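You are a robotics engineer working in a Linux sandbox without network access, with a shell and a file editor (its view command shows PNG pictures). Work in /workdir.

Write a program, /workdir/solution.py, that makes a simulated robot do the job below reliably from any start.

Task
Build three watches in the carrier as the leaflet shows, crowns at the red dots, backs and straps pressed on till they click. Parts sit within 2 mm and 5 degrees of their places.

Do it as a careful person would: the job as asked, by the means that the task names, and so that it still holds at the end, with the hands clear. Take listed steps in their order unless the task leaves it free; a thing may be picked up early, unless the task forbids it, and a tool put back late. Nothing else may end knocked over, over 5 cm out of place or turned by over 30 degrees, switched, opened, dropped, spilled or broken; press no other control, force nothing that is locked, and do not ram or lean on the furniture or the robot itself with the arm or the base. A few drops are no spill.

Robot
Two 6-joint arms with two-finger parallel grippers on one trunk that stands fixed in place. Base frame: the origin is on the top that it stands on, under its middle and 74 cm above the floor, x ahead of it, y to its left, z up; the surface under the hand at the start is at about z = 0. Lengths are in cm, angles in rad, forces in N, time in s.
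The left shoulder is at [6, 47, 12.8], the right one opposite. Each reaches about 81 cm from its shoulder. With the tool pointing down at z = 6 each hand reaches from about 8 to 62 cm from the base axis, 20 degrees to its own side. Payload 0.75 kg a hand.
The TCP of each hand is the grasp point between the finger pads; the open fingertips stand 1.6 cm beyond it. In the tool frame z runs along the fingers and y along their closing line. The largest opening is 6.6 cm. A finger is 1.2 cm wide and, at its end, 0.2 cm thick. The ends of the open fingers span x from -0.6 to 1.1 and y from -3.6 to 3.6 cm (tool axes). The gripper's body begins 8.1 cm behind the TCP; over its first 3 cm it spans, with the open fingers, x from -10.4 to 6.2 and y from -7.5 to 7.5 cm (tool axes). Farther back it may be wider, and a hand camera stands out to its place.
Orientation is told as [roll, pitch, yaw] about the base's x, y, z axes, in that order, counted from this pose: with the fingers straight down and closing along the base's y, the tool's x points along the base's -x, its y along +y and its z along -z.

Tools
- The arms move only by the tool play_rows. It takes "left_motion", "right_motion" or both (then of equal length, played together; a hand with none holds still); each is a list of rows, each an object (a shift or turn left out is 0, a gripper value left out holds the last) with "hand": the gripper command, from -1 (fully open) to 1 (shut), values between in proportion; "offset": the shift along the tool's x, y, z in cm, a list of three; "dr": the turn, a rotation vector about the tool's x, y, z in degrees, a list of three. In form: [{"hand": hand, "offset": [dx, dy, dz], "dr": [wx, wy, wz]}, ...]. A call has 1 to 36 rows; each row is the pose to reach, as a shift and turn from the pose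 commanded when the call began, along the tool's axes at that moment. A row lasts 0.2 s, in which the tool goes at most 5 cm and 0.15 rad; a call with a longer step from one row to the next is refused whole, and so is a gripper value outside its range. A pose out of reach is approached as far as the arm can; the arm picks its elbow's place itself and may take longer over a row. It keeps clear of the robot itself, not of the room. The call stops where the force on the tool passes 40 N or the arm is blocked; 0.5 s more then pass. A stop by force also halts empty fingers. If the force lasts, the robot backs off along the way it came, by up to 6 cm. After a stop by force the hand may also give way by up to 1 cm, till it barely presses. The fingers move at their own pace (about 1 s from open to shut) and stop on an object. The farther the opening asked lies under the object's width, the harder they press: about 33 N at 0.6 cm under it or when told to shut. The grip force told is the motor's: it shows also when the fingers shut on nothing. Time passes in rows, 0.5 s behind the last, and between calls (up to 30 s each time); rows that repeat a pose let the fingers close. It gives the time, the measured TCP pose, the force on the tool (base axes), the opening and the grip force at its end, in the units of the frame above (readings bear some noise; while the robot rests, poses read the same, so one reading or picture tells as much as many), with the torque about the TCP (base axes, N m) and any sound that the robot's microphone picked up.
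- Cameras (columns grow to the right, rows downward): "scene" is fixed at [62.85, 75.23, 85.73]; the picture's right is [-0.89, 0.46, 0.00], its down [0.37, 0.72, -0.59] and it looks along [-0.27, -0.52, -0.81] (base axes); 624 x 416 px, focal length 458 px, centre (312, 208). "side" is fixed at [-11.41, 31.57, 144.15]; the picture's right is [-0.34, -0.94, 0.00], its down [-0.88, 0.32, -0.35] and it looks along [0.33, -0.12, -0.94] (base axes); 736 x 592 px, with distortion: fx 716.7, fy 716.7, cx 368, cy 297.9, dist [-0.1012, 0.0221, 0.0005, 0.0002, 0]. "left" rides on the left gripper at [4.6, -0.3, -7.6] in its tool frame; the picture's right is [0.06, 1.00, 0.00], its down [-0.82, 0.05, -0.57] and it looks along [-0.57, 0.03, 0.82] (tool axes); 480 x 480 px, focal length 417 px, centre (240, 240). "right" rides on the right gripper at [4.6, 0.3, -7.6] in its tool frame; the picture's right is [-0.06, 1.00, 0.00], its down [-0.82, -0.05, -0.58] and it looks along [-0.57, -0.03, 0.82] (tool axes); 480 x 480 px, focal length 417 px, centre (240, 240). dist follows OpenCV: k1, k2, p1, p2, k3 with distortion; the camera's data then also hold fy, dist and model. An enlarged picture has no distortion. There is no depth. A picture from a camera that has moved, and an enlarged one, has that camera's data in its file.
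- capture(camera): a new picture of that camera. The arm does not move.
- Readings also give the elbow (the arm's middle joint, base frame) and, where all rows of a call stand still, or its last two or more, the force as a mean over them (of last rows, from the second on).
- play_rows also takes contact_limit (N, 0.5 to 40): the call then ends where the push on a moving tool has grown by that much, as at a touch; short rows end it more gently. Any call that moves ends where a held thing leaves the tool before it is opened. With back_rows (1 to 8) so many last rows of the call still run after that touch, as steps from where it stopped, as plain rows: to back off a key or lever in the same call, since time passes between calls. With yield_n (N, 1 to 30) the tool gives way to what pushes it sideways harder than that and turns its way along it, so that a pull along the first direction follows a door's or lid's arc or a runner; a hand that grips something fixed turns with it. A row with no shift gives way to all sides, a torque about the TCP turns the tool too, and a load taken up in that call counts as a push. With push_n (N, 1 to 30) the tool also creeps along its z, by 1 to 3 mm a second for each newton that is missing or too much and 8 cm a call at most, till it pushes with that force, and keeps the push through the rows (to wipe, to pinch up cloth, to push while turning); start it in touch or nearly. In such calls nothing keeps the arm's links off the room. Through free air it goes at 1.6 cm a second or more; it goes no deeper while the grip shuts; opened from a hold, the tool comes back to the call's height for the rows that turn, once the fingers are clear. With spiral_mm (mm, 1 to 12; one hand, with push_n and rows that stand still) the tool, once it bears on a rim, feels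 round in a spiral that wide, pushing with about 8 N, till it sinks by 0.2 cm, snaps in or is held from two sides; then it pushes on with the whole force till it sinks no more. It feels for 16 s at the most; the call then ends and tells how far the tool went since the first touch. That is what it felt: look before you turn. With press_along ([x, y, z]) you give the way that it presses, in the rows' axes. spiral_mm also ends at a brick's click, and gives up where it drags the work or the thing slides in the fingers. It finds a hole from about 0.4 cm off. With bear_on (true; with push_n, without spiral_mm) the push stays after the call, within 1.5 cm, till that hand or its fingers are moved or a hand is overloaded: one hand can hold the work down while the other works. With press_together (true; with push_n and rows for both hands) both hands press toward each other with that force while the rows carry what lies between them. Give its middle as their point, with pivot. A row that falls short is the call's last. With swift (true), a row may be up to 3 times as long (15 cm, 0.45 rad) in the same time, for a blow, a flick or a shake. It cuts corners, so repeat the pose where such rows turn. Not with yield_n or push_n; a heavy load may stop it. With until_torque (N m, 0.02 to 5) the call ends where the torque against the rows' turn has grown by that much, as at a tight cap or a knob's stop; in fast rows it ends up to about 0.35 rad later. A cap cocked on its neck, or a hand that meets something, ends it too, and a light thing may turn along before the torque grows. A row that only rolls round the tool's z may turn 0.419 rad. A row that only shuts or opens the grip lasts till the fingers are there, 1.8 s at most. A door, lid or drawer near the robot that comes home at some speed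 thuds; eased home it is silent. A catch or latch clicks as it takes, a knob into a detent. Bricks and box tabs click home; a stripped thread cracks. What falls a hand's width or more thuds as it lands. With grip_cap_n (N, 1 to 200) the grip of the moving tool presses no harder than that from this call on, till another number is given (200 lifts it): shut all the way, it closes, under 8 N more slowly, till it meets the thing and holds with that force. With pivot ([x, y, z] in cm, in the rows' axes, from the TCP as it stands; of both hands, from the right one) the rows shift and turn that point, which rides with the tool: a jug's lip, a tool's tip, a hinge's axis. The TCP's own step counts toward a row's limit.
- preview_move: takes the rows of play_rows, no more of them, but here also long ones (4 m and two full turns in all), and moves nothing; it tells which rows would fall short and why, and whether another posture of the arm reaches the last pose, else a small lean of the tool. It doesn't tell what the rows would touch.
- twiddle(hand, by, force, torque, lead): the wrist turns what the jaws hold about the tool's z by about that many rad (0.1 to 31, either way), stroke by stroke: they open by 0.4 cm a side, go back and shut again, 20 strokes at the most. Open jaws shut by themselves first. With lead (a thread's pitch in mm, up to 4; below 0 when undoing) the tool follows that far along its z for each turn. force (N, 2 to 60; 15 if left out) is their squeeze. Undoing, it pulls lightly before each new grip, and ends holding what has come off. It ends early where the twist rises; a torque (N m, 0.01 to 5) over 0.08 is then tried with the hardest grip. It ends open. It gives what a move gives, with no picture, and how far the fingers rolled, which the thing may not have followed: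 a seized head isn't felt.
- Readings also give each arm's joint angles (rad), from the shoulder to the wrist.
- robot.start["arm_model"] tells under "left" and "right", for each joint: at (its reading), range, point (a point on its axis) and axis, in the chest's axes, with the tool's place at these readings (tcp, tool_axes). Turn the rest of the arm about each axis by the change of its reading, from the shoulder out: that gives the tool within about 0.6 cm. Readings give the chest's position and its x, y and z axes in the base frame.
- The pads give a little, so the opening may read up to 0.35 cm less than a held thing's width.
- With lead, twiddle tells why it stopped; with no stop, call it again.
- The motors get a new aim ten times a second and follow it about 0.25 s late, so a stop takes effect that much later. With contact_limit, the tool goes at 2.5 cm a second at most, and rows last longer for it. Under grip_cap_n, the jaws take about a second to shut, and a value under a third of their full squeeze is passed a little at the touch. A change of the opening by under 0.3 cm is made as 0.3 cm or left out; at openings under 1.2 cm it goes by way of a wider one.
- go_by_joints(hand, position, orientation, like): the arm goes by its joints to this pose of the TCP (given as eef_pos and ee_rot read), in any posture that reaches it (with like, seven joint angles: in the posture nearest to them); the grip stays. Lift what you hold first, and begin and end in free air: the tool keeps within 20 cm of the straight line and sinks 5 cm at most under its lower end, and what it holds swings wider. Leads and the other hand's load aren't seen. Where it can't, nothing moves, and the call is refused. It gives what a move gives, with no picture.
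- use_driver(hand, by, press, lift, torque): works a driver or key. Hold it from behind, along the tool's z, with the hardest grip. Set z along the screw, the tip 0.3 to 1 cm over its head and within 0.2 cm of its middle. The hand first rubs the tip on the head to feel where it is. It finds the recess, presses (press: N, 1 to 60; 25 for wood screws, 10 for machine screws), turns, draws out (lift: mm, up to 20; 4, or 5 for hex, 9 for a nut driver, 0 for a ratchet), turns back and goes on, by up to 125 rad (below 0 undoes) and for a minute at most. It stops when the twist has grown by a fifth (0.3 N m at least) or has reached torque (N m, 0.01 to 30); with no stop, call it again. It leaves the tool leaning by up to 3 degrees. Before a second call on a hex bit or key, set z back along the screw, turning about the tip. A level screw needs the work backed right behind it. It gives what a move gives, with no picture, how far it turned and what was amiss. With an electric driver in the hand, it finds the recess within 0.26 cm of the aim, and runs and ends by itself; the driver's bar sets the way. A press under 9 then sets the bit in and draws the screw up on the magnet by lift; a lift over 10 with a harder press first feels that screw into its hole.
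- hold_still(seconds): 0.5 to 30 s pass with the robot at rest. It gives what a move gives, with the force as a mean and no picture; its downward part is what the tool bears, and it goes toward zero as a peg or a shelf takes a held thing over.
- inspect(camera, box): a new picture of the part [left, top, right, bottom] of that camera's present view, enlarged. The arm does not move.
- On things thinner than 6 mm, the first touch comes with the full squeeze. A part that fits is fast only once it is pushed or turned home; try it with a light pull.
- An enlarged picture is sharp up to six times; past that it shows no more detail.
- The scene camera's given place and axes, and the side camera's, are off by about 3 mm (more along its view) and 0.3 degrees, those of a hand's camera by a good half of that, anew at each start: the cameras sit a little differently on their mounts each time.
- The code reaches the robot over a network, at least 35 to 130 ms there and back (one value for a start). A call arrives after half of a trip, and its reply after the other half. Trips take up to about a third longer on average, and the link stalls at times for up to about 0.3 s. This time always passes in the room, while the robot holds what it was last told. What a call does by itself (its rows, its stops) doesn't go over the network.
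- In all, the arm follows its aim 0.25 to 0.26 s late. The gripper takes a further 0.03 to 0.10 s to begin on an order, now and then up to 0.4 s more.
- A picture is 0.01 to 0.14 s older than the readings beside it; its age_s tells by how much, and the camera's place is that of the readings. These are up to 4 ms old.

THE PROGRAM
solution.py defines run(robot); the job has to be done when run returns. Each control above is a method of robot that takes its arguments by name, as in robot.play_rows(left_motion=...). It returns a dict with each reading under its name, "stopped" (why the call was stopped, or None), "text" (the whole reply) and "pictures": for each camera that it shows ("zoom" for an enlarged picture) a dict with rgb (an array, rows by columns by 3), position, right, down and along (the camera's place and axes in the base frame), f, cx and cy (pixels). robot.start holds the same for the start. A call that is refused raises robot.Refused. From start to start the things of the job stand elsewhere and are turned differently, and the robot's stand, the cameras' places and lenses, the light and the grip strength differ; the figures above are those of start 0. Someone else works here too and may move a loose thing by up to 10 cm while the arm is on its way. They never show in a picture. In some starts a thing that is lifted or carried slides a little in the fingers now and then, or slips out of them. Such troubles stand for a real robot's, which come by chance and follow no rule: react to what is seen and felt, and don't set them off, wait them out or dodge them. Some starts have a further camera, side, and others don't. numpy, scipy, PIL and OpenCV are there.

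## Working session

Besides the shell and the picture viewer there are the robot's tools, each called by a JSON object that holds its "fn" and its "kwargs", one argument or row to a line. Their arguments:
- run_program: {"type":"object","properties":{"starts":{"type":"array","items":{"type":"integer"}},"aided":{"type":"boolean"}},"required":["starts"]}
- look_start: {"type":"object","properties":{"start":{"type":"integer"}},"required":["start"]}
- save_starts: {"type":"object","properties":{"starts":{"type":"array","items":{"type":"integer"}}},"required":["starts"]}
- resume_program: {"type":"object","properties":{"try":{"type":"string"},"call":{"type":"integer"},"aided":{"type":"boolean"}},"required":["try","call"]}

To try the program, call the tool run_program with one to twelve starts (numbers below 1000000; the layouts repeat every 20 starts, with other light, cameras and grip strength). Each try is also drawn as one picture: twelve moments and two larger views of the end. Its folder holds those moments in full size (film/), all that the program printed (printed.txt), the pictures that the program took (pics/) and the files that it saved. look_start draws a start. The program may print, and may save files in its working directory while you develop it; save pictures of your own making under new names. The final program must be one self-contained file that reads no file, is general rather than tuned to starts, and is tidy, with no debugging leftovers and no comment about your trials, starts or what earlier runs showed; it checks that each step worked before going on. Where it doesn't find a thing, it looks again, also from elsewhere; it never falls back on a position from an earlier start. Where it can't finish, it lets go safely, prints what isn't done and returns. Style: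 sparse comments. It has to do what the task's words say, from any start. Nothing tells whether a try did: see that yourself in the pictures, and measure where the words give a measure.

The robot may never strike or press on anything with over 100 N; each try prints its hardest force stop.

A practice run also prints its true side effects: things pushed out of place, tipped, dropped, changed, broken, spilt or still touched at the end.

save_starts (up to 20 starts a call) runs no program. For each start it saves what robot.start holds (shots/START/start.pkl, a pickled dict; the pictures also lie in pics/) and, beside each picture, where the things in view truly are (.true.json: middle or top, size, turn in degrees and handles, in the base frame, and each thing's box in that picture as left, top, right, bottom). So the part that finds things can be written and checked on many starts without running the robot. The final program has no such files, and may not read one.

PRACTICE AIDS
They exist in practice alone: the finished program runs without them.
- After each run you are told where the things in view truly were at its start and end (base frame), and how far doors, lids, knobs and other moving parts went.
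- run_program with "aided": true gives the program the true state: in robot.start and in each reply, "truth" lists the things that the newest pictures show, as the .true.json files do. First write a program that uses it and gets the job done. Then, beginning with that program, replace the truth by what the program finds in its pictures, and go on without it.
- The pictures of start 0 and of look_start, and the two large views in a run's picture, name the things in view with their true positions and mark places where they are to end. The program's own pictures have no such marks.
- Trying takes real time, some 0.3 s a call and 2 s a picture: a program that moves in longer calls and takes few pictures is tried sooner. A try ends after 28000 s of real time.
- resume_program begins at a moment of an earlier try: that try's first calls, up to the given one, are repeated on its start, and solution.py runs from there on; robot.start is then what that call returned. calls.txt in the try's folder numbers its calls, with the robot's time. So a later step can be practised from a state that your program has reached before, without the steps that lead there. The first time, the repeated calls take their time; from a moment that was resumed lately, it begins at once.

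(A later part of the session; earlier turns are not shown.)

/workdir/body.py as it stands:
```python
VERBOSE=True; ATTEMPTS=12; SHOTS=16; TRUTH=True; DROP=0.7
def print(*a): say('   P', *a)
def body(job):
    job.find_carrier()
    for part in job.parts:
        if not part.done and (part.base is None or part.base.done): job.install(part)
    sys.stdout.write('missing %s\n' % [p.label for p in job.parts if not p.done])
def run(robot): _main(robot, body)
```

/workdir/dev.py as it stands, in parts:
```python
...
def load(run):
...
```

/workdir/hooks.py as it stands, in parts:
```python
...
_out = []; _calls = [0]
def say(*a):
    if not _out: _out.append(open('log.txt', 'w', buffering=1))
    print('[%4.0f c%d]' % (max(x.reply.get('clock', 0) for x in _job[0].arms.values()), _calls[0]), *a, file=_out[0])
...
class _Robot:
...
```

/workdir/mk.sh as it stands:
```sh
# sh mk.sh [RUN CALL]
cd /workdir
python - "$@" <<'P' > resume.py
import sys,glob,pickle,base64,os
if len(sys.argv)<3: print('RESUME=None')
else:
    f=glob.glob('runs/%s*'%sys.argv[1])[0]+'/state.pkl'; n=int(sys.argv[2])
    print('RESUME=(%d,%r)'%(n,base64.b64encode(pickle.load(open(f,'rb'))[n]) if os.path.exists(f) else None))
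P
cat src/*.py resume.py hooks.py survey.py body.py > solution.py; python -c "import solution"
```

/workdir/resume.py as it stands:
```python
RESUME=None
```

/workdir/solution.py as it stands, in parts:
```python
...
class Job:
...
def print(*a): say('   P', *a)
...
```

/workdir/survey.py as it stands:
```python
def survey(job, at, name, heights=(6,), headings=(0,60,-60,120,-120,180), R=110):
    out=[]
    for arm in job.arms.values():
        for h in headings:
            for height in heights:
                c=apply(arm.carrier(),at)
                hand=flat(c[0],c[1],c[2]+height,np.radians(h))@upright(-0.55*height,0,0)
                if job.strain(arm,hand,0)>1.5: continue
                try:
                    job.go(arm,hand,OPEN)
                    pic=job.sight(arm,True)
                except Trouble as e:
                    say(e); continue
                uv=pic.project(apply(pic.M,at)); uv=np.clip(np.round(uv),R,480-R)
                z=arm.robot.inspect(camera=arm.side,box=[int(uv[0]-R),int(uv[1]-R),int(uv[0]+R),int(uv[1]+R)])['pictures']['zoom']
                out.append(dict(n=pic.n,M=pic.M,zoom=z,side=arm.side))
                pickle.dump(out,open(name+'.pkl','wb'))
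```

{"fn": "run_program", "kwargs": {
  "starts": [62,64,65,66,68,69,70,72],
  "aided": true
}}

```text
start 62: the program crashed; ended at 18 s after 8 calls; force stops 0; side effects: none; picture: runs/043_start62/film.png
truly, at the start (base frame, cm): black watch case middle [31.7, 29.5, 0.5], turned -97.0 degrees; framed main board middle [51.2, 40.1, 1.5], turned -96.0 degrees; silver watch cell middle [43.6, 41.0, 1.5], turned -96.0 degrees; white watch case middle [25.0, 37.8, 0.5], turned 127.0 degrees; framed main board middle [50.3, 32.7, 1.5], turned -96.0 degrees; silver watch cell middle [42.8, 33.5, 1.5], turned -96.0 degrees; pink watch case middle [16.7, 9.5, 0.5], turned -144.0 degrees; framed main board middle [49.5, 25.2, 1.5], turned -96.0 degrees; silver watch cell middle [41.9, 26.1, 1.5], turned -96.0 degrees; black back cover middle [22.1, -42.5, 1.6], turned -86.0 degrees; black buckle strap middle [34.3, -41.2, 1.4], turned -86.0 degrees; black holed strap middle [35.9, -45.7, 1.3], turned -86.0 degrees; white back cover middle [21.2, -27.5, 1.6], turned -86.0 degrees; white buckle strap middle [33.1, -22.8, 1.4], turned -86.0 degrees; white holed strap middle [34.8, -27.3, 1.3], turned -86.0 degrees; pink back cover middle [21.7, -35.0, 1.6], turned -86.0 degrees
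truly, at the end (base frame, cm): black watch case middle [31.7, 29.5, 0.5], turned -97.0 degrees; framed main board middle [51.2, 40.1, 1.5], turned -96.0 degrees; silver watch cell middle [43.6, 41.0, 1.5], turned -96.0 degrees; white watch case middle [25.0, 37.8, 0.5], turned 127.0 degrees; framed main board middle [50.3, 32.7, 1.5], turned -96.0 degrees; silver watch cell middle [42.8, 33.5, 1.5], turned -96.0 degrees; pink watch case middle [16.7, 9.5, 0.5], turned -144.0 degrees; framed main board middle [49.5, 25.2, 1.5], turned -96.0 degrees; silver watch cell middle [41.9, 26.1, 1.5], turned -96.0 degrees; black back cover middle [22.1, -42.5, 1.6], turned -86.0 degrees; black buckle strap middle [34.3, -41.2, 1.4], turned -86.0 degrees; black holed strap middle [35.9, -45.7, 1.3], turned -86.0 degrees; white back cover middle [21.2, -27.5, 1.6], turned -86.0 degrees; white buckle strap middle [33.1, -22.8, 1.4], turned -86.0 degrees; white holed strap middle [34.8, -27.3, 1.3], turned -86.0 degrees; pink back cover middle [21.7, -35.0, 1.6], turned -86.0 degrees
Traceback (most recent call last):
  File "solution.py", line 1979, in _main
    body(job)
    ~~~~^^^^^
  File "solution.py", line 2004, in body
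    job.find_carrier()
    ~~~~~~~~~~~~~~~~^^
  File "solution.py", line 1866, in new
    show(self, r, *a, **k); return r
    ~~~~^^^^^^^^^^^^^^^^^^
  File "solution.py", line 1879, in <lambda>
    _trace(Job, 'find_carrier', lambda s, r: say('carrier', _p(s.carrier), [p.label for p in s.parts[:3]]))
                                             ~~~^^^^^^^^^^^^^^^^^^^^^^^^^^^^^^^^^^^^^^^^^^^^^^^^^^^^^^^^^^
  File "solution.py", line 1815, in say
    print('[%4.0f c%d]' % (max(x.reply.get('clock', 0) for x in _job[0].arms.values()), _calls[0]), *a, file=_out[0])
    ~~~~~^^^^^^^^^^^^^^^^^^^^^^^^^^^^^^^^^^^^^^^^^^^^^^^^^^^^^^^^^^^^^^^^^^^^^^^^^^^^^^^^^^^^^^^^^^^^^^^^^^^^^^^^^^^^
TypeError: print() got an unexpected keyword argument 'file'

During handling of the above exception, another exception occurred:

Traceback (most recent call last):
  File "solution.py", line 1981, in _main
    say(traceback.format_exc()); print(traceback.format_exc()[-400:])
    ~~~^^^^^^^^^^^^^^^^^^^^^^^^
  File "solution.py", line 1815, in say
    print('[%4.0f c%d]' % (max(x.reply.get('clock', 0) for x in _job[0].arms.values()), _calls[0]), *a, file=_out[0])
    ~~~~~^^^^^^^^^^^^^^^^^^^^^^^^^^^^^^^^^^^^^^^^^^^^^^^^^^^^^^^^^^^^^^^^^^^^^^^^^^^^^^^^^^^^^^^^^^^^^^^^^^^^^^^^^^^^
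TypeError: print() got an unexpected keyword argument 'file'

During handling of the above exception, another exception occurred:

Traceback (most recent call last):
  File "solution.py", line 2008, in run
    def run(robot): _main(robot, body)
                    ~~~~~^^^^^^^^^^^^^
  File "solution.py", line 1983, in _main
    print('real', time.time() - _T0)
    ~~~~~^^^^^^^^^^^^^^^^^^^^^^^^^^^
  File "solution.py", line 2002, in print
    def print(*a): say('   P', *a)
                   ~~~^^^^^^^^^^^^
  File "solution.py", line 1815, in say
    print('[%4.0f c%d]' % (max(x.reply.get('clock', 0) for x in _job[0].arms.values()), _calls[0]), *a, file=_out[0])
    ~~~~~^^^^^^^^^^^^^^^^^^^^^^^^^^^^^^^^^^^^^^^^^^^^^^^^^^^^^^^^^^^^^^^^^^^^^^^^^^^^^^^^^^^^^^^^^^^^^^^^^^^^^^^^^^^^
TypeError: print() got an unexpected keyword argument 'file'

start 64: the program crashed; ended at 17 s after 8 calls; force stops 0; side effects: none; picture: runs/043_start64/film.png
truly, at the start (base frame, cm): black watch case middle [26.4, 26.9, 0.5], turned -66.0 degrees; framed main board middle [46.1, 36.2, 1.5], turned -81.0 degrees; silver watch cell middle [38.6, 35.0, 1.5], turned -81.0 degrees; white watch case middle [27.5, 18.2, 0.5], turned 87.0 degrees; framed main board middle [47.2, 28.8, 1.5], turned -81.0 degrees; silver watch cell middle [39.7, 27.6, 1.5], turned -81.0 degrees; pink watch case middle [21.3, 35.8, 0.5], turned 59.0 degrees; framed main board middle [48.4, 21.4, 1.5], turned -81.0 degrees; silver watch cell middle [40.8, 20.2, 1.5], turned -81.0 degrees; black back cover middle [28.9, -37.4, 1.6], turned -99.0 degrees; black buckle strap middle [41.0, -38.7, 1.4], turned -99.0 degrees; black holed strap middle [41.7, -43.5, 1.3], turned -99.0 degrees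; white back cover middle [31.2, -22.6, 1.6], turned -99.0 degrees; white buckle strap middle [43.9, -20.6, 1.4], turned -99.0 degrees; white holed strap middle [44.5, -25.3, 1.3], turned -99.0 degrees; pink back cover middle [30.0, -30.0, 1.6], turned -99.0 degrees
truly, at the end (base frame, cm): black watch case middle [26.4, 26.9, 0.5], turned -66.0 degrees; framed main board middle [46.1, 36.2, 1.5], turned -81.0 degrees; silver watch cell middle [38.6, 35.0, 1.5], turned -81.0 degrees; white watch case middle [27.5, 18.2, 0.5], turned 87.0 degrees; framed main board middle [47.2, 28.8, 1.5], turned -81.0 degrees; silver watch cell middle [39.7, 27.6, 1.5], turned -81.0 degrees; pink watch case middle [21.3, 35.8, 0.5], turned 59.0 degrees; framed main board middle [48.4, 21.4, 1.5], turned -81.0 degrees; silver watch cell middle [40.8, 20.2, 1.5], turned -81.0 degrees; black back cover middle [28.9, -37.4, 1.6], turned -99.0 degrees; black buckle strap middle [41.0, -38.7, 1.4], turned -99.0 degrees; black holed strap middle [41.7, -43.5, 1.3], turned -99.0 degrees; white back cover middle [31.2, -22.6, 1.6], turned -99.0 degrees; white buckle strap middle [43.9, -20.6, 1.4], turned -99.0 degrees; white holed strap middle [44.5, -25.3, 1.3], turned -99.0 degrees; pink back cover middle [30.0, -30.0, 1.6], turned -99.0 degrees
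Traceback (most recent call last):
  File "solution.py", line 1979, in _main
    body(job)
    ~~~~^^^^^
  File "solution.py", line 2004, in body
    job.find_carrier()
    ~~~~~~~~~~~~~~~~^^
  File "solution.py", line 1866, in new
    show(self, r, *a, **k); return r
    ~~~~^^^^^^^^^^^^^^^^^^
  File "solution.py", line 1879, in <lambda>
    _trace(Job, 'find_carrier', lambda s, r: say('carrier', _p(s.carrier), [p.label for p in s.parts[:3]]))
                                             ~~~^^^^^^^^^^^^^^^^^^^^^^^^^^^^^^^^^^^^^^^^^^^^^^^^^^^^^^^^^^
  File "solution.py", line 1815, in say
    print('[%4.0f c%d]' % (max(x.reply.get('clock', 0) for x in _job[0].arms.values()), _calls[0]), *a, file=_out[0])
    ~~~~~^^^^^^^^^^^^^^^^^^^^^^^^^^^^^^^^^^^^^^^^^^^^^^^^^^^^^^^^^^^^^^^^^^^^^^^^^^^^^^^^^^^^^^^^^^^^^^^^^^^^^^^^^^^^
TypeError: print() got an unexpected keyword argument 'file'

During handling of the above exception, another exception occurred:

Traceback (most recent call last):
  File "solution.py", line 1981, in _main
    say(traceback.format_exc()); print(traceback.format_exc()[-400:])
    ~~~^^^^^^^^^^^^^^^^^^^^^^^^
  File "solution.py", line 1815, in say
    print('[%4.0f c%d]' % (max(x.reply.get('clock', 0) for x in _job[0].arms.values()), _calls[0]), *a, file=_out[0])
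    ~~~~~^^^^^^^^^^^^^^^^^^^^^^^^^^^^^^^^^^^^^^^^^^^^^^^^^^^^^^^^^^^^^^^^^^^^^^^^^^^^^^^^^^^^^^^^^^^^^^^^^^^^^^^^^^^^
TypeError: print() got an unexpected keyword argument 'file'

During handling of the above exception, another exception occurred:

Traceback (most recent call last):
  File "solution.py", line 2008, in run
    def run(robot): _main(robot, body)
                    ~~~~~^^^^^^^^^^^^^
  File "solution.py", line 1983, in _main
    print('real', time.time() - _T0)
    ~~~~~^^^^^^^^^^^^^^^^^^^^^^^^^^^
  File "solution.py", line 2002, in print
    def print(*a): say('   P', *a)
                   ~~~^^^^^^^^^^^^
  File "solution.py", line 1815, in say
    print('[%4.0f c%d]' % (max(x.reply.get('clock', 0) for x in _job[0].arms.values()), _calls[0]), *a, file=_out[0])
    ~~~~~^^^^^^^^^^^^^^^^^^^^^^^^^^^^^^^^^^^^^^^^^^^^^^^^^^^^^^^^^^^^^^^^^^^^^^^^^^^^^^^^^^^^^^^^^^^^^^^^^^^^^^^^^^^^
TypeError: print() got an unexpected keyword argument 'file'

start 65: the program crashed; ended at 17 s after 8 calls; force stops 0; side effects: none; picture: runs/043_start65/film.png
truly, at the start (base frame, cm): black watch case middle [30.9, 50.4, 0.5], turned 108.0 degrees; framed main board middle [41.9, 35.4, 1.5], turned -82.0 degrees; silver watch cell middle [34.4, 34.3, 1.5], turned -82.0 degrees; white watch case middle [26.1, 21.3, 0.5], turned 179.0 degrees; framed main board middle [42.9, 27.9, 1.5], turned -82.0 degrees; silver watch cell middle [35.4, 26.9, 1.5], turned -82.0 degrees; pink watch case middle [21.3, 33.3, 0.5], turned -114.0 degrees; framed main board middle [44.0, 20.5, 1.5], turned -82.0 degrees; silver watch cell middle [36.4, 19.5, 1.5], turned -82.0 degrees; black back cover middle [23.1, -43.4, 1.6], turned -78.0 degrees; black buckle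 strap middle [35.0, -40.3, 1.4], turned -78.0 degrees; black holed strap middle [37.2, -44.5, 1.3], turned -78.0 degrees; white back cover middle [20.0, -28.7, 1.6], turned -78.0 degrees; white buckle strap middle [31.2, -22.3, 1.4], turned -78.0 degrees; white holed strap middle [33.4, -26.5, 1.3], turned -78.0 degrees; pink back cover middle [21.6, -36.1, 1.6], turned -78.0 degrees
truly, at the end (base frame, cm): black watch case middle [30.9, 50.4, 0.5], turned 108.0 degrees; framed main board middle [41.9, 35.4, 1.5], turned -82.0 degrees; silver watch cell middle [34.4, 34.3, 1.5], turned -82.0 degrees; white watch case middle [26.1, 21.3, 0.5], turned 179.0 degrees; framed main board middle [42.9, 27.9, 1.5], turned -82.0 degrees; silver watch cell middle [35.4, 26.9, 1.5], turned -82.0 degrees; pink watch case middle [21.3, 33.3, 0.5], turned -114.0 degrees; framed main board middle [44.0, 20.5, 1.5], turned -82.0 degrees; silver watch cell middle [36.4, 19.5, 1.5], turned -82.0 degrees; black back cover middle [23.1, -43.4, 1.6], turned -78.0 degrees; black buckle strap middle [35.0, -40.3, 1.4], turned -78.0 degrees; black holed strap middle [37.2, -44.5, 1.3], turned -78.0 degrees; white back cover middle [20.0, -28.7, 1.6], turned -78.0 degrees; white buckle strap middle [31.2, -22.3, 1.4], turned -78.0 degrees; white holed strap middle [33.4, -26.5, 1.3], turned -78.0 degrees; pink back cover middle [21.6, -36.1, 1.6], turned -78.0 degrees
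Traceback (most recent call last):
  File "solution.py", line 1979, in _main
    body(job)
    ~~~~^^^^^
  File "solution.py", line 2004, in body
    job.find_carrier()
    ~~~~~~~~~~~~~~~~^^
  File "solution.py", line 1866, in new
    show(self, r, *a, **k); return r
    ~~~~^^^^^^^^^^^^^^^^^^
  File "solution.py", line 1879, in <lambda>
    _trace(Job, 'find_carrier', lambda s, r: say('carrier', _p(s.carrier), [p.label for p in s.parts[:3]]))
                                             ~~~^^^^^^^^^^^^^^^^^^^^^^^^^^^^^^^^^^^^^^^^^^^^^^^^^^^^^^^^^^
  File "solution.py", line 1815, in say
    print('[%4.0f c%d]' % (max(x.reply.get('clock', 0) for x in _job[0].arms.values()), _calls[0]), *a, file=_out[0])
    ~~~~~^^^^^^^^^^^^^^^^^^^^^^^^^^^^^^^^^^^^^^^^^^^^^^^^^^^^^^^^^^^^^^^^^^^^^^^^^^^^^^^^^^^^^^^^^^^^^^^^^^^^^^^^^^^^
TypeError: print() got an unexpected keyword argument 'file'

During handling of the above exception, another exception occurred:

Traceback (most recent call last):
  File "solution.py", line 1981, in _main
    say(traceback.format_exc()); print(traceback.format_exc()[-400:])
    ~~~^^^^^^^^^^^^^^^^^^^^^^^^
  File "solution.py", line 1815, in say
    print('[%4.0f c%d]' % (max(x.reply.get('clock', 0) for x in _job[0].arms.values()), _calls[0]), *a, file=_out[0])
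    ~~~~~^^^^^^^^^^^^^^^^^^^^^^^^^^^^^^^^^^^^^^^^^^^^^^^^^^^^^^^^^^^^^^^^^^^^^^^^^^^^^^^^^^^^^^^^^^^^^^^^^^^^^^^^^^^^
TypeError: print() got an unexpected keyword argument 'file'

During handling of the above exception, another exception occurred:

Traceback (most recent call last):
  File "solution.py", line 2008, in run
    def run(robot): _main(robot, body)
                    ~~~~~^^^^^^^^^^^^^
  File "solution.py", line 1983, in _main
    print('real', time.time() - _T0)
    ~~~~~^^^^^^^^^^^^^^^^^^^^^^^^^^^
  File "solution.py", line 2002, in print
    def print(*a): say('   P', *a)
                   ~~~^^^^^^^^^^^^
  File "solution.py", line 1815, in say
    print('[%4.0f c%d]' % (max(x.reply.get('clock', 0) for x in _job[0].arms.values()), _calls[0]), *a, file=_out[0])
    ~~~~~^^^^^^^^^^^^^^^^^^^^^^^^^^^^^^^^^^^^^^^^^^^^^^^^^^^^^^^^^^^^^^^^^^^^^^^^^^^^^^^^^^^^^^^^^^^^^^^^^^^^^^^^^^^^
TypeError: print() got an unexpected keyword argument 'file'

start 66: the program crashed; ended at 18 s after 8 calls; force stops 0; side effects: none; picture: runs/043_start66/film.png
truly, at the start (base frame, cm): black watch case middle [21.8, 32.2, 0.5], turned 137.0 degrees; framed main board middle [48.6, 34.4, 1.5], turned -85.0 degrees; silver watch cell middle [41.0, 33.7, 1.5], turned -85.0 degrees; white watch case middle [26.5, 21.2, 0.5], turned 130.0 degrees; framed main board middle [49.2, 26.9, 1.5], turned -85.0 degrees; silver watch cell middle [41.6, 26.3, 1.5], turned -85.0 degrees; pink watch case middle [27.6, 40.2, 0.5], turned -86.0 degrees; framed main board middle [49.9, 19.4, 1.5], turned -85.0 degrees; silver watch cell middle [42.3, 18.8, 1.5], turned -85.0 degrees; black back cover middle [27.2, -41.3, 1.6], turned -74.0 degrees; black buckle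 strap middle [38.7, -37.3, 1.4], turned -74.0 degrees; black holed strap middle [41.3, -41.4, 1.3], turned -74.0 degrees; white back cover middle [23.0, -26.8, 1.6], turned -74.0 degrees; white buckle strap middle [33.7, -19.6, 1.4], turned -74.0 degrees; white holed strap middle [36.3, -23.7, 1.3], turned -74.0 degrees; pink back cover middle [25.1, -34.1, 1.6], turned -74.0 degrees
truly, at the end (base frame, cm): black watch case middle [21.8, 32.2, 0.5], turned 137.0 degrees; framed main board middle [48.6, 34.4, 1.5], turned -85.0 degrees; silver watch cell middle [41.0, 33.7, 1.5], turned -85.0 degrees; white watch case middle [26.5, 21.2, 0.5], turned 130.0 degrees; framed main board middle [49.2, 26.9, 1.5], turned -85.0 degrees; silver watch cell middle [41.6, 26.3, 1.5], turned -85.0 degrees; pink watch case middle [27.6, 40.2, 0.5], turned -86.0 degrees; framed main board middle [49.9, 19.4, 1.5], turned -85.0 degrees; silver watch cell middle [42.3, 18.8, 1.5], turned -85.0 degrees; black back cover middle [27.2, -41.3, 1.6], turned -74.0 degrees; black buckle strap middle [38.7, -37.3, 1.4], turned -74.0 degrees; black holed strap middle [41.3, -41.4, 1.3], turned -74.0 degrees; white back cover middle [23.0, -26.8, 1.6], turned -74.0 degrees; white buckle strap middle [33.7, -19.6, 1.4], turned -74.0 degrees; white holed strap middle [36.3, -23.7, 1.3], turned -74.0 degrees; pink back cover middle [25.1, -34.1, 1.6], turned -74.0 degrees
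Traceback (most recent call last):
  File "solution.py", line 1979, in _main
    body(job)
    ~~~~^^^^^
  File "solution.py", line 2004, in body
    job.find_carrier()
    ~~~~~~~~~~~~~~~~^^
  File "solution.py", line 1866, in new
    show(self, r, *a, **k); return r
    ~~~~^^^^^^^^^^^^^^^^^^
  File "solution.py", line 1879, in <lambda>
    _trace(Job, 'find_carrier', lambda s, r: say('carrier', _p(s.carrier), [p.label for p in s.parts[:3]]))
                                             ~~~^^^^^^^^^^^^^^^^^^^^^^^^^^^^^^^^^^^^^^^^^^^^^^^^^^^^^^^^^^
  File "solution.py", line 1815, in say
    print('[%4.0f c%d]' % (max(x.reply.get('clock', 0) for x in _job[0].arms.values()), _calls[0]), *a, file=_out[0])
    ~~~~~^^^^^^^^^^^^^^^^^^^^^^^^^^^^^^^^^^^^^^^^^^^^^^^^^^^^^^^^^^^^^^^^^^^^^^^^^^^^^^^^^^^^^^^^^^^^^^^^^^^^^^^^^^^^
TypeError: print() got an unexpected keyword argument 'file'

During handling of the above exception, another exception occurred:

Traceback (most recent call last):
  File "solution.py", line 1981, in _main
    say(traceback.format_exc()); print(traceback.format_exc()[-400:])
    ~~~^^^^^^^^^^^^^^^^^^^^^^^^
  File "solution.py", line 1815, in say
    print('[%4.0f c%d]' % (max(x.reply.get('clock', 0) for x in _job[0].arms.values()), _calls[0]), *a, file=_out[0])
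    ~~~~~^^^^^^^^^^^^^^^^^^^^^^^^^^^^^^^^^^^^^^^^^^^^^^^^^^^^^^^^^^^^^^^^^^^^^^^^^^^^^^^^^^^^^^^^^^^^^^^^^^^^^^^^^^^^
TypeError: print() got an unexpected keyword argument 'file'

During handling of the above exception, another exception occurred:

Traceback (most recent call last):
  File "solution.py", line 2008, in run
    def run(robot): _main(robot, body)
                    ~~~~~^^^^^^^^^^^^^
  File "solution.py", line 1983, in _main
    print('real', time.time() - _T0)
    ~~~~~^^^^^^^^^^^^^^^^^^^^^^^^^^^
  File "solution.py", line 2002, in print
    def print(*a): say('   P', *a)
                   ~~~^^^^^^^^^^^^
  File "solution.py", line 1815, in say
    print('[%4.0f c%d]' % (max(x.reply.get('clock', 0) for x in _job[0].arms.values()), _calls[0]), *a, file=_out[0])
    ~~~~~^^^^^^^^^^^^^^^^^^^^^^^^^^^^^^^^^^^^^^^^^^^^^^^^^^^^^^^^^^^^^^^^^^^^^^^^^^^^^^^^^^^^^^^^^^^^^^^^^^^^^^^^^^^^
TypeError: print() got an unexpected keyword argument 'file'

start 68: the program crashed; ended at 18 s after 8 calls; force stops 0; side effects: none; picture: runs/043_start68/film.png
truly, at the start (base frame, cm): black watch case middle [30.4, 37.9, 0.5], turned 144.0 degrees; framed main board middle [50.1, 28.8, 1.5], turned -89.0 degrees; silver watch cell middle [42.5, 28.7, 1.5], turned -89.0 degrees; white watch case middle [24.6, 19.2, 0.5], turned 163.0 degrees; framed main board middle [50.2, 21.3, 1.5], turned -89.0 degrees; silver watch cell middle [42.6, 21.2, 1.5], turned -89.0 degrees; pink watch case middle [48.8, 44.1, 0.5], turned 96.0 degrees; framed main board middle [50.2, 13.8, 1.5], turned -89.0 degrees; silver watch cell middle [42.7, 13.7, 1.5], turned -89.0 degrees; black back cover middle [32.6, -48.3, 1.6], turned -66.0 degrees; black buckle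 strap middle [43.5, -42.7, 1.4], turned -66.0 degrees; black holed strap middle [46.6, -46.3, 1.3], turned -66.0 degrees; white back cover middle [26.4, -34.6, 1.6], turned -66.0 degrees; white buckle strap middle [35.9, -25.9, 1.4], turned -66.0 degrees; white holed strap middle [39.0, -29.5, 1.3], turned -66.0 degrees; pink back cover middle [29.5, -41.4, 1.6], turned -66.0 degrees
truly, at the end (base frame, cm): black watch case middle [30.4, 37.9, 0.5], turned 144.0 degrees; framed main board middle [50.1, 28.8, 1.5], turned -89.0 degrees; silver watch cell middle [42.5, 28.7, 1.5], turned -89.0 degrees; white watch case middle [24.6, 19.2, 0.5], turned 163.0 degrees; framed main board middle [50.2, 21.3, 1.5], turned -89.0 degrees; silver watch cell middle [42.6, 21.2, 1.5], turned -89.0 degrees; pink watch case middle [48.8, 44.1, 0.5], turned 96.0 degrees; framed main board middle [50.2, 13.8, 1.5], turned -89.0 degrees; silver watch cell middle [42.7, 13.7, 1.5], turned -89.0 degrees; black back cover middle [32.6, -48.3, 1.6], turned -66.0 degrees; black buckle strap middle [43.5, -42.7, 1.4], turned -66.0 degrees; black holed strap middle [46.6, -46.3, 1.3], turned -66.0 degrees; white back cover middle [26.4, -34.6, 1.6], turned -66.0 degrees; white buckle strap middle [35.9, -25.9, 1.4], turned -66.0 degrees; white holed strap middle [39.0, -29.5, 1.3], turned -66.0 degrees; pink back cover middle [29.5, -41.4, 1.6], turned -66.0 degrees
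Traceback (most recent call last):
  File "solution.py", line 1979, in _main
    body(job)
    ~~~~^^^^^
  File "solution.py", line 2004, in body
    job.find_carrier()
    ~~~~~~~~~~~~~~~~^^
  File "solution.py", line 1866, in new
    show(self, r, *a, **k); return r
    ~~~~^^^^^^^^^^^^^^^^^^
  File "solution.py", line 1879, in <lambda>
    _trace(Job, 'find_carrier', lambda s, r: say('carrier', _p(s.carrier), [p.label for p in s.parts[:3]]))
                                             ~~~^^^^^^^^^^^^^^^^^^^^^^^^^^^^^^^^^^^^^^^^^^^^^^^^^^^^^^^^^^
  File "solution.py", line 1815, in say
    print('[%4.0f c%d]' % (max(x.reply.get('clock', 0) for x in _job[0].arms.values()), _calls[0]), *a, file=_out[0])
    ~~~~~^^^^^^^^^^^^^^^^^^^^^^^^^^^^^^^^^^^^^^^^^^^^^^^^^^^^^^^^^^^^^^^^^^^^^^^^^^^^^^^^^^^^^^^^^^^^^^^^^^^^^^^^^^^^
TypeError: print() got an unexpected keyword argument 'file'

During handling of the above exception, another exception occurred:

Traceback (most recent call last):
  File "solution.py", line 1981, in _main
    say(traceback.format_exc()); print(traceback.format_exc()[-400:])
    ~~~^^^^^^^^^^^^^^^^^^^^^^^^
  File "solution.py", line 1815, in say
    print('[%4.0f c%d]' % (max(x.reply.get('clock', 0) for x in _job[0].arms.values()), _calls[0]), *a, file=_out[0])
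    ~~~~~^^^^^^^^^^^^^^^^^^^^^^^^^^^^^^^^^^^^^^^^^^^^^^^^^^^^^^^^^^^^^^^^^^^^^^^^^^^^^^^^^^^^^^^^^^^^^^^^^^^^^^^^^^^^
TypeError: print() got an unexpected keyword argument 'file'

During handling of the above exception, another exception occurred:

Traceback (most recent call last):
  File "solution.py", line 2008, in run
    def run(robot): _main(robot, body)
                    ~~~~~^^^^^^^^^^^^^
  File "solution.py", line 1983, in _main
    print('real', time.time() - _T0)
    ~~~~~^^^^^^^^^^^^^^^^^^^^^^^^^^^
  File "solution.py", line 2002, in print
    def print(*a): say('   P', *a)
                   ~~~^^^^^^^^^^^^
  File "solution.py", line 1815, in say
    print('[%4.0f c%d]' % (max(x.reply.get('clock', 0) for x in _job[0].arms.values()), _calls[0]), *a, file=_out[0])
    ~~~~~^^^^^^^^^^^^^^^^^^^^^^^^^^^^^^^^^^^^^^^^^^^^^^^^^^^^^^^^^^^^^^^^^^^^^^^^^^^^^^^^^^^^^^^^^^^^^^^^^^^^^^^^^^^^
TypeError: print() got an unexpected keyword argument 'file'

start 69: the program crashed; ended at 18 s after 8 calls; force stops 0; side effects: none; picture: runs/043_start69/film.png
truly, at the start (base frame, cm): black watch case middle [60.2, 34.6, 0.5], turned 127.0 degrees; framed main board middle [49.7, 35.5, 1.5], turned -95.0 degrees; silver watch cell middle [42.1, 36.2, 1.5], turned -95.0 degrees; white watch case middle [43.6, 46.4, 0.5], turned -19.0 degrees; framed main board middle [49.1, 28.1, 1.5], turned -95.0 degrees; silver watch cell middle [41.5, 28.7, 1.5], turned -95.0 degrees; pink watch case middle [29.0, 41.1, 0.5], turned -128.0 degrees; framed main board middle [48.5, 20.6, 1.5], turned -95.0 degrees; silver watch cell middle [41.0, 21.2, 1.5], turned -95.0 degrees; black back cover middle [23.8, -38.9, 1.6], turned -115.0 degrees; black buckle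 strap middle [35.2, -43.5, 1.4], turned -115.0 degrees; black holed strap middle [34.5, -48.2, 1.3], turned -115.0 degrees; white back cover middle [30.1, -25.3, 1.6], turned -115.0 degrees; white buckle strap middle [42.9, -26.8, 1.4], turned -115.0 degrees; white holed strap middle [42.2, -31.5, 1.3], turned -115.0 degrees; pink back cover middle [27.0, -32.1, 1.6], turned -115.0 degrees
truly, at the end (base frame, cm): black watch case middle [60.2, 34.6, 0.5], turned 127.0 degrees; framed main board middle [49.7, 35.5, 1.5], turned -95.0 degrees; silver watch cell middle [42.1, 36.2, 1.5], turned -95.0 degrees; white watch case middle [43.6, 46.4, 0.5], turned -19.0 degrees; framed main board middle [49.1, 28.1, 1.5], turned -95.0 degrees; silver watch cell middle [41.5, 28.7, 1.5], turned -95.0 degrees; pink watch case middle [29.0, 41.1, 0.5], turned -128.0 degrees; framed main board middle [48.5, 20.6, 1.5], turned -95.0 degrees; silver watch cell middle [41.0, 21.2, 1.5], turned -95.0 degrees; black back cover middle [23.8, -38.9, 1.6], turned -115.0 degrees; black buckle strap middle [35.2, -43.5, 1.4], turned -115.0 degrees; black holed strap middle [34.5, -48.2, 1.3], turned -115.0 degrees; white back cover middle [30.1, -25.3, 1.6], turned -115.0 degrees; white buckle strap middle [42.9, -26.8, 1.4], turned -115.0 degrees; white holed strap middle [42.2, -31.5, 1.3], turned -115.0 degrees; pink back cover middle [27.0, -32.1, 1.6], turned -115.0 degrees
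Traceback (most recent call last):
  File "solution.py", line 1979, in _main
    body(job)
    ~~~~^^^^^
  File "solution.py", line 2004, in body
    job.find_carrier()
    ~~~~~~~~~~~~~~~~^^
  File "solution.py", line 1866, in new
    show(self, r, *a, **k); return r
    ~~~~^^^^^^^^^^^^^^^^^^
  File "solution.py", line 1879, in <lambda>
    _trace(Job, 'find_carrier', lambda s, r: say('carrier', _p(s.carrier), [p.label for p in s.parts[:3]]))
                                             ~~~^^^^^^^^^^^^^^^^^^^^^^^^^^^^^^^^^^^^^^^^^^^^^^^^^^^^^^^^^^
  File "solution.py", line 1815, in say
    print('[%4.0f c%d]' % (max(x.reply.get('clock', 0) for x in _job[0].arms.values()), _calls[0]), *a, file=_out[0])
    ~~~~~^^^^^^^^^^^^^^^^^^^^^^^^^^^^^^^^^^^^^^^^^^^^^^^^^^^^^^^^^^^^^^^^^^^^^^^^^^^^^^^^^^^^^^^^^^^^^^^^^^^^^^^^^^^^
TypeError: print() got an unexpected keyword argument 'file'

During handling of the above exception, another exception occurred:

Traceback (most recent call last):
  File "solution.py", line 1981, in _main
    say(traceback.format_exc()); print(traceback.format_exc()[-400:])
    ~~~^^^^^^^^^^^^^^^^^^^^^^^^
  File "solution.py", line 1815, in say
    print('[%4.0f c%d]' % (max(x.reply.get('clock', 0) for x in _job[0].arms.values()), _calls[0]), *a, file=_out[0])
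    ~~~~~^^^^^^^^^^^^^^^^^^^^^^^^^^^^^^^^^^^^^^^^^^^^^^^^^^^^^^^^^^^^^^^^^^^^^^^^^^^^^^^^^^^^^^^^^^^^^^^^^^^^^^^^^^^^
TypeError: print() got an unexpected keyword argument 'file'

During handling of the above exception, another exception occurred:

Traceback (most recent call last):
  File "solution.py", line 2008, in run
    def run(robot): _main(robot, body)
                    ~~~~~^^^^^^^^^^^^^
  File "solution.py", line 1983, in _main
    print('real', time.time() - _T0)
    ~~~~~^^^^^^^^^^^^^^^^^^^^^^^^^^^
  File "solution.py", line 2002, in print
    def print(*a): say('   P', *a)
                   ~~~^^^^^^^^^^^^
  File "solution.py", line 1815, in say
    print('[%4.0f c%d]' % (max(x.reply.get('clock', 0) for x in _job[0].arms.values()), _calls[0]), *a, file=_out[0])
    ~~~~~^^^^^^^^^^^^^^^^^^^^^^^^^^^^^^^^^^^^^^^^^^^^^^^^^^^^^^^^^^^^^^^^^^^^^^^^^^^^^^^^^^^^^^^^^^^^^^^^^^^^^^^^^^^^
TypeError: print() got an unexpected keyword argument 'file'

start 70: the program crashed; ended at 18 s after 8 calls; force stops 0; side effects: none; picture: runs/043_start70/film.png
truly, at the start (base frame, cm): black watch case middle [19.0, 26.4, 0.5], turned -119.0 degrees; framed main board middle [50.1, 35.3, 1.5], turned -89.0 degrees; silver watch cell middle [42.5, 35.2, 1.5], turned -89.0 degrees; white watch case middle [32.1, 22.0, 0.5], turned 77.0 degrees; framed main board middle [50.2, 27.8, 1.5], turned -89.0 degrees; silver watch cell middle [42.6, 27.7, 1.5], turned -89.0 degrees; pink watch case middle [30.8, 35.1, 0.5], turned -137.0 degrees; framed main board middle [50.4, 20.3, 1.5], turned -89.0 degrees; silver watch cell middle [42.8, 20.2, 1.5], turned -89.0 degrees; black back cover middle [26.2, -36.5, 1.6], turned -100.0 degrees; black buckle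 strap middle [38.4, -38.0, 1.4], turned -100.0 degrees; black holed strap middle [38.9, -42.8, 1.3], turned -100.0 degrees; white back cover middle [28.9, -21.7, 1.6], turned -100.0 degrees; white buckle strap middle [41.7, -19.9, 1.4], turned -100.0 degrees; white holed strap middle [42.2, -24.7, 1.3], turned -100.0 degrees; pink back cover middle [27.6, -29.1, 1.6], turned -100.0 degrees
truly, at the end (base frame, cm): black watch case middle [19.0, 26.4, 0.5], turned -119.0 degrees; framed main board middle [50.1, 35.3, 1.5], turned -89.0 degrees; silver watch cell middle [42.5, 35.2, 1.5], turned -89.0 degrees; white watch case middle [32.1, 22.0, 0.5], turned 77.0 degrees; framed main board middle [50.2, 27.8, 1.5], turned -89.0 degrees; silver watch cell middle [42.6, 27.7, 1.5], turned -89.0 degrees; pink watch case middle [30.8, 35.1, 0.5], turned -137.0 degrees; framed main board middle [50.4, 20.3, 1.5], turned -89.0 degrees; silver watch cell middle [42.8, 20.2, 1.5], turned -89.0 degrees; black back cover middle [26.2, -36.5, 1.6], turned -100.0 degrees; black buckle strap middle [38.4, -38.0, 1.4], turned -100.0 degrees; black holed strap middle [38.9, -42.8, 1.3], turned -100.0 degrees; white back cover middle [28.9, -21.7, 1.6], turned -100.0 degrees; white buckle strap middle [41.7, -19.9, 1.4], turned -100.0 degrees; white holed strap middle [42.2, -24.7, 1.3], turned -100.0 degrees; pink back cover middle [27.6, -29.1, 1.6], turned -100.0 degrees
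Traceback (most recent call last):
  File "solution.py", line 1979, in _main
    body(job)
    ~~~~^^^^^
  File "solution.py", line 2004, in body
    job.find_carrier()
    ~~~~~~~~~~~~~~~~^^
  File "solution.py", line 1866, in new
    show(self, r, *a, **k); return r
    ~~~~^^^^^^^^^^^^^^^^^^
  File "solution.py", line 1879, in <lambda>
    _trace(Job, 'find_carrier', lambda s, r: say('carrier', _p(s.carrier), [p.label for p in s.parts[:3]]))
                                             ~~~^^^^^^^^^^^^^^^^^^^^^^^^^^^^^^^^^^^^^^^^^^^^^^^^^^^^^^^^^^
  File "solution.py", line 1815, in say
    print('[%4.0f c%d]' % (max(x.reply.get('clock', 0) for x in _job[0].arms.values()), _calls[0]), *a, file=_out[0])
    ~~~~~^^^^^^^^^^^^^^^^^^^^^^^^^^^^^^^^^^^^^^^^^^^^^^^^^^^^^^^^^^^^^^^^^^^^^^^^^^^^^^^^^^^^^^^^^^^^^^^^^^^^^^^^^^^^
TypeError: print() got an unexpected keyword argument 'file'

During handling of the above exception, another exception occurred:

Traceback (most recent call last):
  File "solution.py", line 1981, in _main
    say(traceback.format_exc()); print(traceback.format_exc()[-400:])
    ~~~^^^^^^^^^^^^^^^^^^^^^^^^
  File "solution.py", line 1815, in say
    print('[%4.0f c%d]' % (max(x.reply.get('clock', 0) for x in _job[0].arms.values()), _calls[0]), *a, file=_out[0])
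    ~~~~~^^^^^^^^^^^^^^^^^^^^^^^^^^^^^^^^^^^^^^^^^^^^^^^^^^^^^^^^^^^^^^^^^^^^^^^^^^^^^^^^^^^^^^^^^^^^^^^^^^^^^^^^^^^^
TypeError: print() got an unexpected keyword argument 'file'

During handling of the above exception, another exception occurred:

Traceback (most recent call last):
  File "solution.py", line 2008, in run
    def run(robot): _main(robot, body)
                    ~~~~~^^^^^^^^^^^^^
  File "solution.py", line 1983, in _main
    print('real', time.time() - _T0)
    ~~~~~^^^^^^^^^^^^^^^^^^^^^^^^^^^
  File "solution.py", line 2002, in print
    def print(*a): say('   P', *a)
                   ~~~^^^^^^^^^^^^
  File "solution.py", line 1815, in say
    print('[%4.0f c%d]' % (max(x.reply.get('clock', 0) for x in _job[0].arms.values()), _calls[0]), *a, file=_out[0])
    ~~~~~^^^^^^^^^^^^^^^^^^^^^^^^^^^^^^^^^^^^^^^^^^^^^^^^^^^^^^^^^^^^^^^^^^^^^^^^^^^^^^^^^^^^^^^^^^^^^^^^^^^^^^^^^^^^
TypeError: print() got an unexpected keyword argument 'file'

start 72: the program crashed; ended at 33 s after 18 calls; force stops 0; side effects: none; picture: runs/043_start72/film.png
truly, at the start (base frame, cm): black watch case middle [34.6, 49.0, 0.5], turned 101.0 degrees; framed main board middle [44.7, 38.8, 1.5], turned -91.0 degrees; silver watch cell middle [37.1, 38.9, 1.5], turned -91.0 degrees; white watch case middle [17.1, 28.4, 0.5], turned -38.0 degrees; framed main board middle [44.6, 31.3, 1.5], turned -91.0 degrees; silver watch cell middle [37.1, 31.4, 1.5], turned -91.0 degrees; pink watch case middle [24.3, 37.0, 0.5], turned -90.0 degrees; framed main board middle [44.6, 23.8, 1.5], turned -91.0 degrees; silver watch cell middle [37.0, 23.9, 1.5], turned -91.0 degrees; black back cover middle [24.5, -35.9, 1.6], turned -92.0 degrees; black buckle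 strap middle [36.8, -35.6, 1.4], turned -92.0 degrees; black holed strap middle [38.0, -40.2, 1.3], turned -92.0 degrees; white back cover middle [24.9, -20.9, 1.6], turned -92.0 degrees; white buckle strap middle [37.2, -17.2, 1.4], turned -92.0 degrees; white holed strap middle [38.5, -21.8, 1.3], turned -92.0 degrees; pink back cover middle [24.7, -28.4, 1.6], turned -92.0 degrees
truly, at the end (base frame, cm): black watch case middle [34.6, 49.0, 0.5], turned 101.0 degrees; framed main board middle [44.7, 38.8, 1.5], turned -91.0 degrees; silver watch cell middle [37.1, 38.9, 1.5], turned -91.0 degrees; white watch case middle [17.1, 28.4, 0.5], turned -38.0 degrees; framed main board middle [44.6, 31.3, 1.5], turned -91.0 degrees; silver watch cell middle [37.1, 31.4, 1.5], turned -91.0 degrees; pink watch case middle [24.3, 37.0, 0.5], turned -90.0 degrees; framed main board middle [44.6, 23.8, 1.5], turned -91.0 degrees; silver watch cell middle [37.0, 23.9, 1.5], turned -91.0 degrees; black back cover middle [24.5, -35.9, 1.6], turned -92.0 degrees; black buckle strap middle [36.8, -35.6, 1.4], turned -92.0 degrees; black holed strap middle [38.0, -40.2, 1.3], turned -92.0 degrees; white back cover middle [24.9, -20.9, 1.6], turned -92.0 degrees; white buckle strap middle [37.2, -17.2, 1.4], turned -92.0 degrees; white holed strap middle [38.5, -21.8, 1.3], turned -92.0 degrees; pink back cover middle [24.7, -28.4, 1.6], turned -92.0 degrees
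Traceback (most recent call last):
  File "solution.py", line 1979, in _main
    body(job)
    ~~~~^^^^^
  File "solution.py", line 2004, in body
    job.find_carrier()
    ~~~~~~~~~~~~~~~~^^
  File "solution.py", line 1866, in new
    show(self, r, *a, **k); return r
    ~~~~^^^^^^^^^^^^^^^^^^
  File "solution.py", line 1879, in <lambda>
    _trace(Job, 'find_carrier', lambda s, r: say('carrier', _p(s.carrier), [p.label for p in s.parts[:3]]))
                                             ~~~^^^^^^^^^^^^^^^^^^^^^^^^^^^^^^^^^^^^^^^^^^^^^^^^^^^^^^^^^^
  File "solution.py", line 1815, in say
    print('[%4.0f c%d]' % (max(x.reply.get('clock', 0) for x in _job[0].arms.values()), _calls[0]), *a, file=_out[0])
    ~~~~~^^^^^^^^^^^^^^^^^^^^^^^^^^^^^^^^^^^^^^^^^^^^^^^^^^^^^^^^^^^^^^^^^^^^^^^^^^^^^^^^^^^^^^^^^^^^^^^^^^^^^^^^^^^^
TypeError: print() got an unexpected keyword argument 'file'

During handling of the above exception, another exception occurred:

Traceback (most recent call last):
  File "solution.py", line 1981, in _main
    say(traceback.format_exc()); print(traceback.format_exc()[-400:])
    ~~~^^^^^^^^^^^^^^^^^^^^^^^^
  File "solution.py", line 1815, in say
    print('[%4.0f c%d]' % (max(x.reply.get('clock', 0) for x in _job[0].arms.values()), _calls[0]), *a, file=_out[0])
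    ~~~~~^^^^^^^^^^^^^^^^^^^^^^^^^^^^^^^^^^^^^^^^^^^^^^^^^^^^^^^^^^^^^^^^^^^^^^^^^^^^^^^^^^^^^^^^^^^^^^^^^^^^^^^^^^^^
TypeError: print() got an unexpected keyword argument 'file'

During handling of the above exception, another exception occurred:

Traceback (most recent call last):
  File "solution.py", line 2008, in run
    def run(robot): _main(robot, body)
                    ~~~~~^^^^^^^^^^^^^
  File "solution.py", line 1983, in _main
    print('real', time.time() - _T0)
    ~~~~~^^^^^^^^^^^^^^^^^^^^^^^^^^^
  File "solution.py", line 2002, in print
    def print(*a): say('   P', *a)
                   ~~~^^^^^^^^^^^^
  File "solution.py", line 1815, in say
    print('[%4.0f c%d]' % (max(x.reply.get('clock', 0) for x in _job[0].arms.values()), _calls[0]), *a, file=_out[0])
    ~~~~~^^^^^^^^^^^^^^^^^^^^^^^^^^^^^^^^^^^^^^^^^^^^^^^^^^^^^^^^^^^^^^^^^^^^^^^^^^^^^^^^^^^^^^^^^^^^^^^^^^^^^^^^^^^^
TypeError: print() got an unexpected keyword argument 'file'
```

```bash
cd /workdir && python - <<'P'
s=open('hooks.py').read()
s=s.replace("""    print('[%4.0f c%d]' % (max(x.reply.get('clock', 0) for x in _job[0].arms.values()), _calls[0]), *a, file=_out[0])""",
"""    _out[0].write(' '.join(map(str, ('[%4.0f c%d]' % (max(x.reply.get('clock', 0) for x in _job[0].arms.values()), _calls[0]), *a))) + '\\n')""")
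s=s.replace("say(traceback.format_exc()); print(traceback.format_exc()[-400:])","say(traceback.format_exc()); sys.stdout.write(traceback.format_exc()[-300:])")
open('hooks.py','w').write(s)
P
sh mk.sh; mkdir -p /tmp/t && cd /tmp/t && python - <<'P'
import sys,pickle; sys.path.insert(0,'/workdir')
import solution as S
class R:
    class Refused(Exception): pass
    start=pickle.load(open('/workdir/shots/0/start.pkl','rb'))
S._job[0]=S.Job(S._Robot(R())); S.print('x',1); print(open('log.txt').read())
P
python -m pyflakes /workdir/solution.py 2>&1 | head; rm -rf /workdir/runs/043*
```

```text
[   0 c0]    P x 1
python3.13: No module named pyflakes
```

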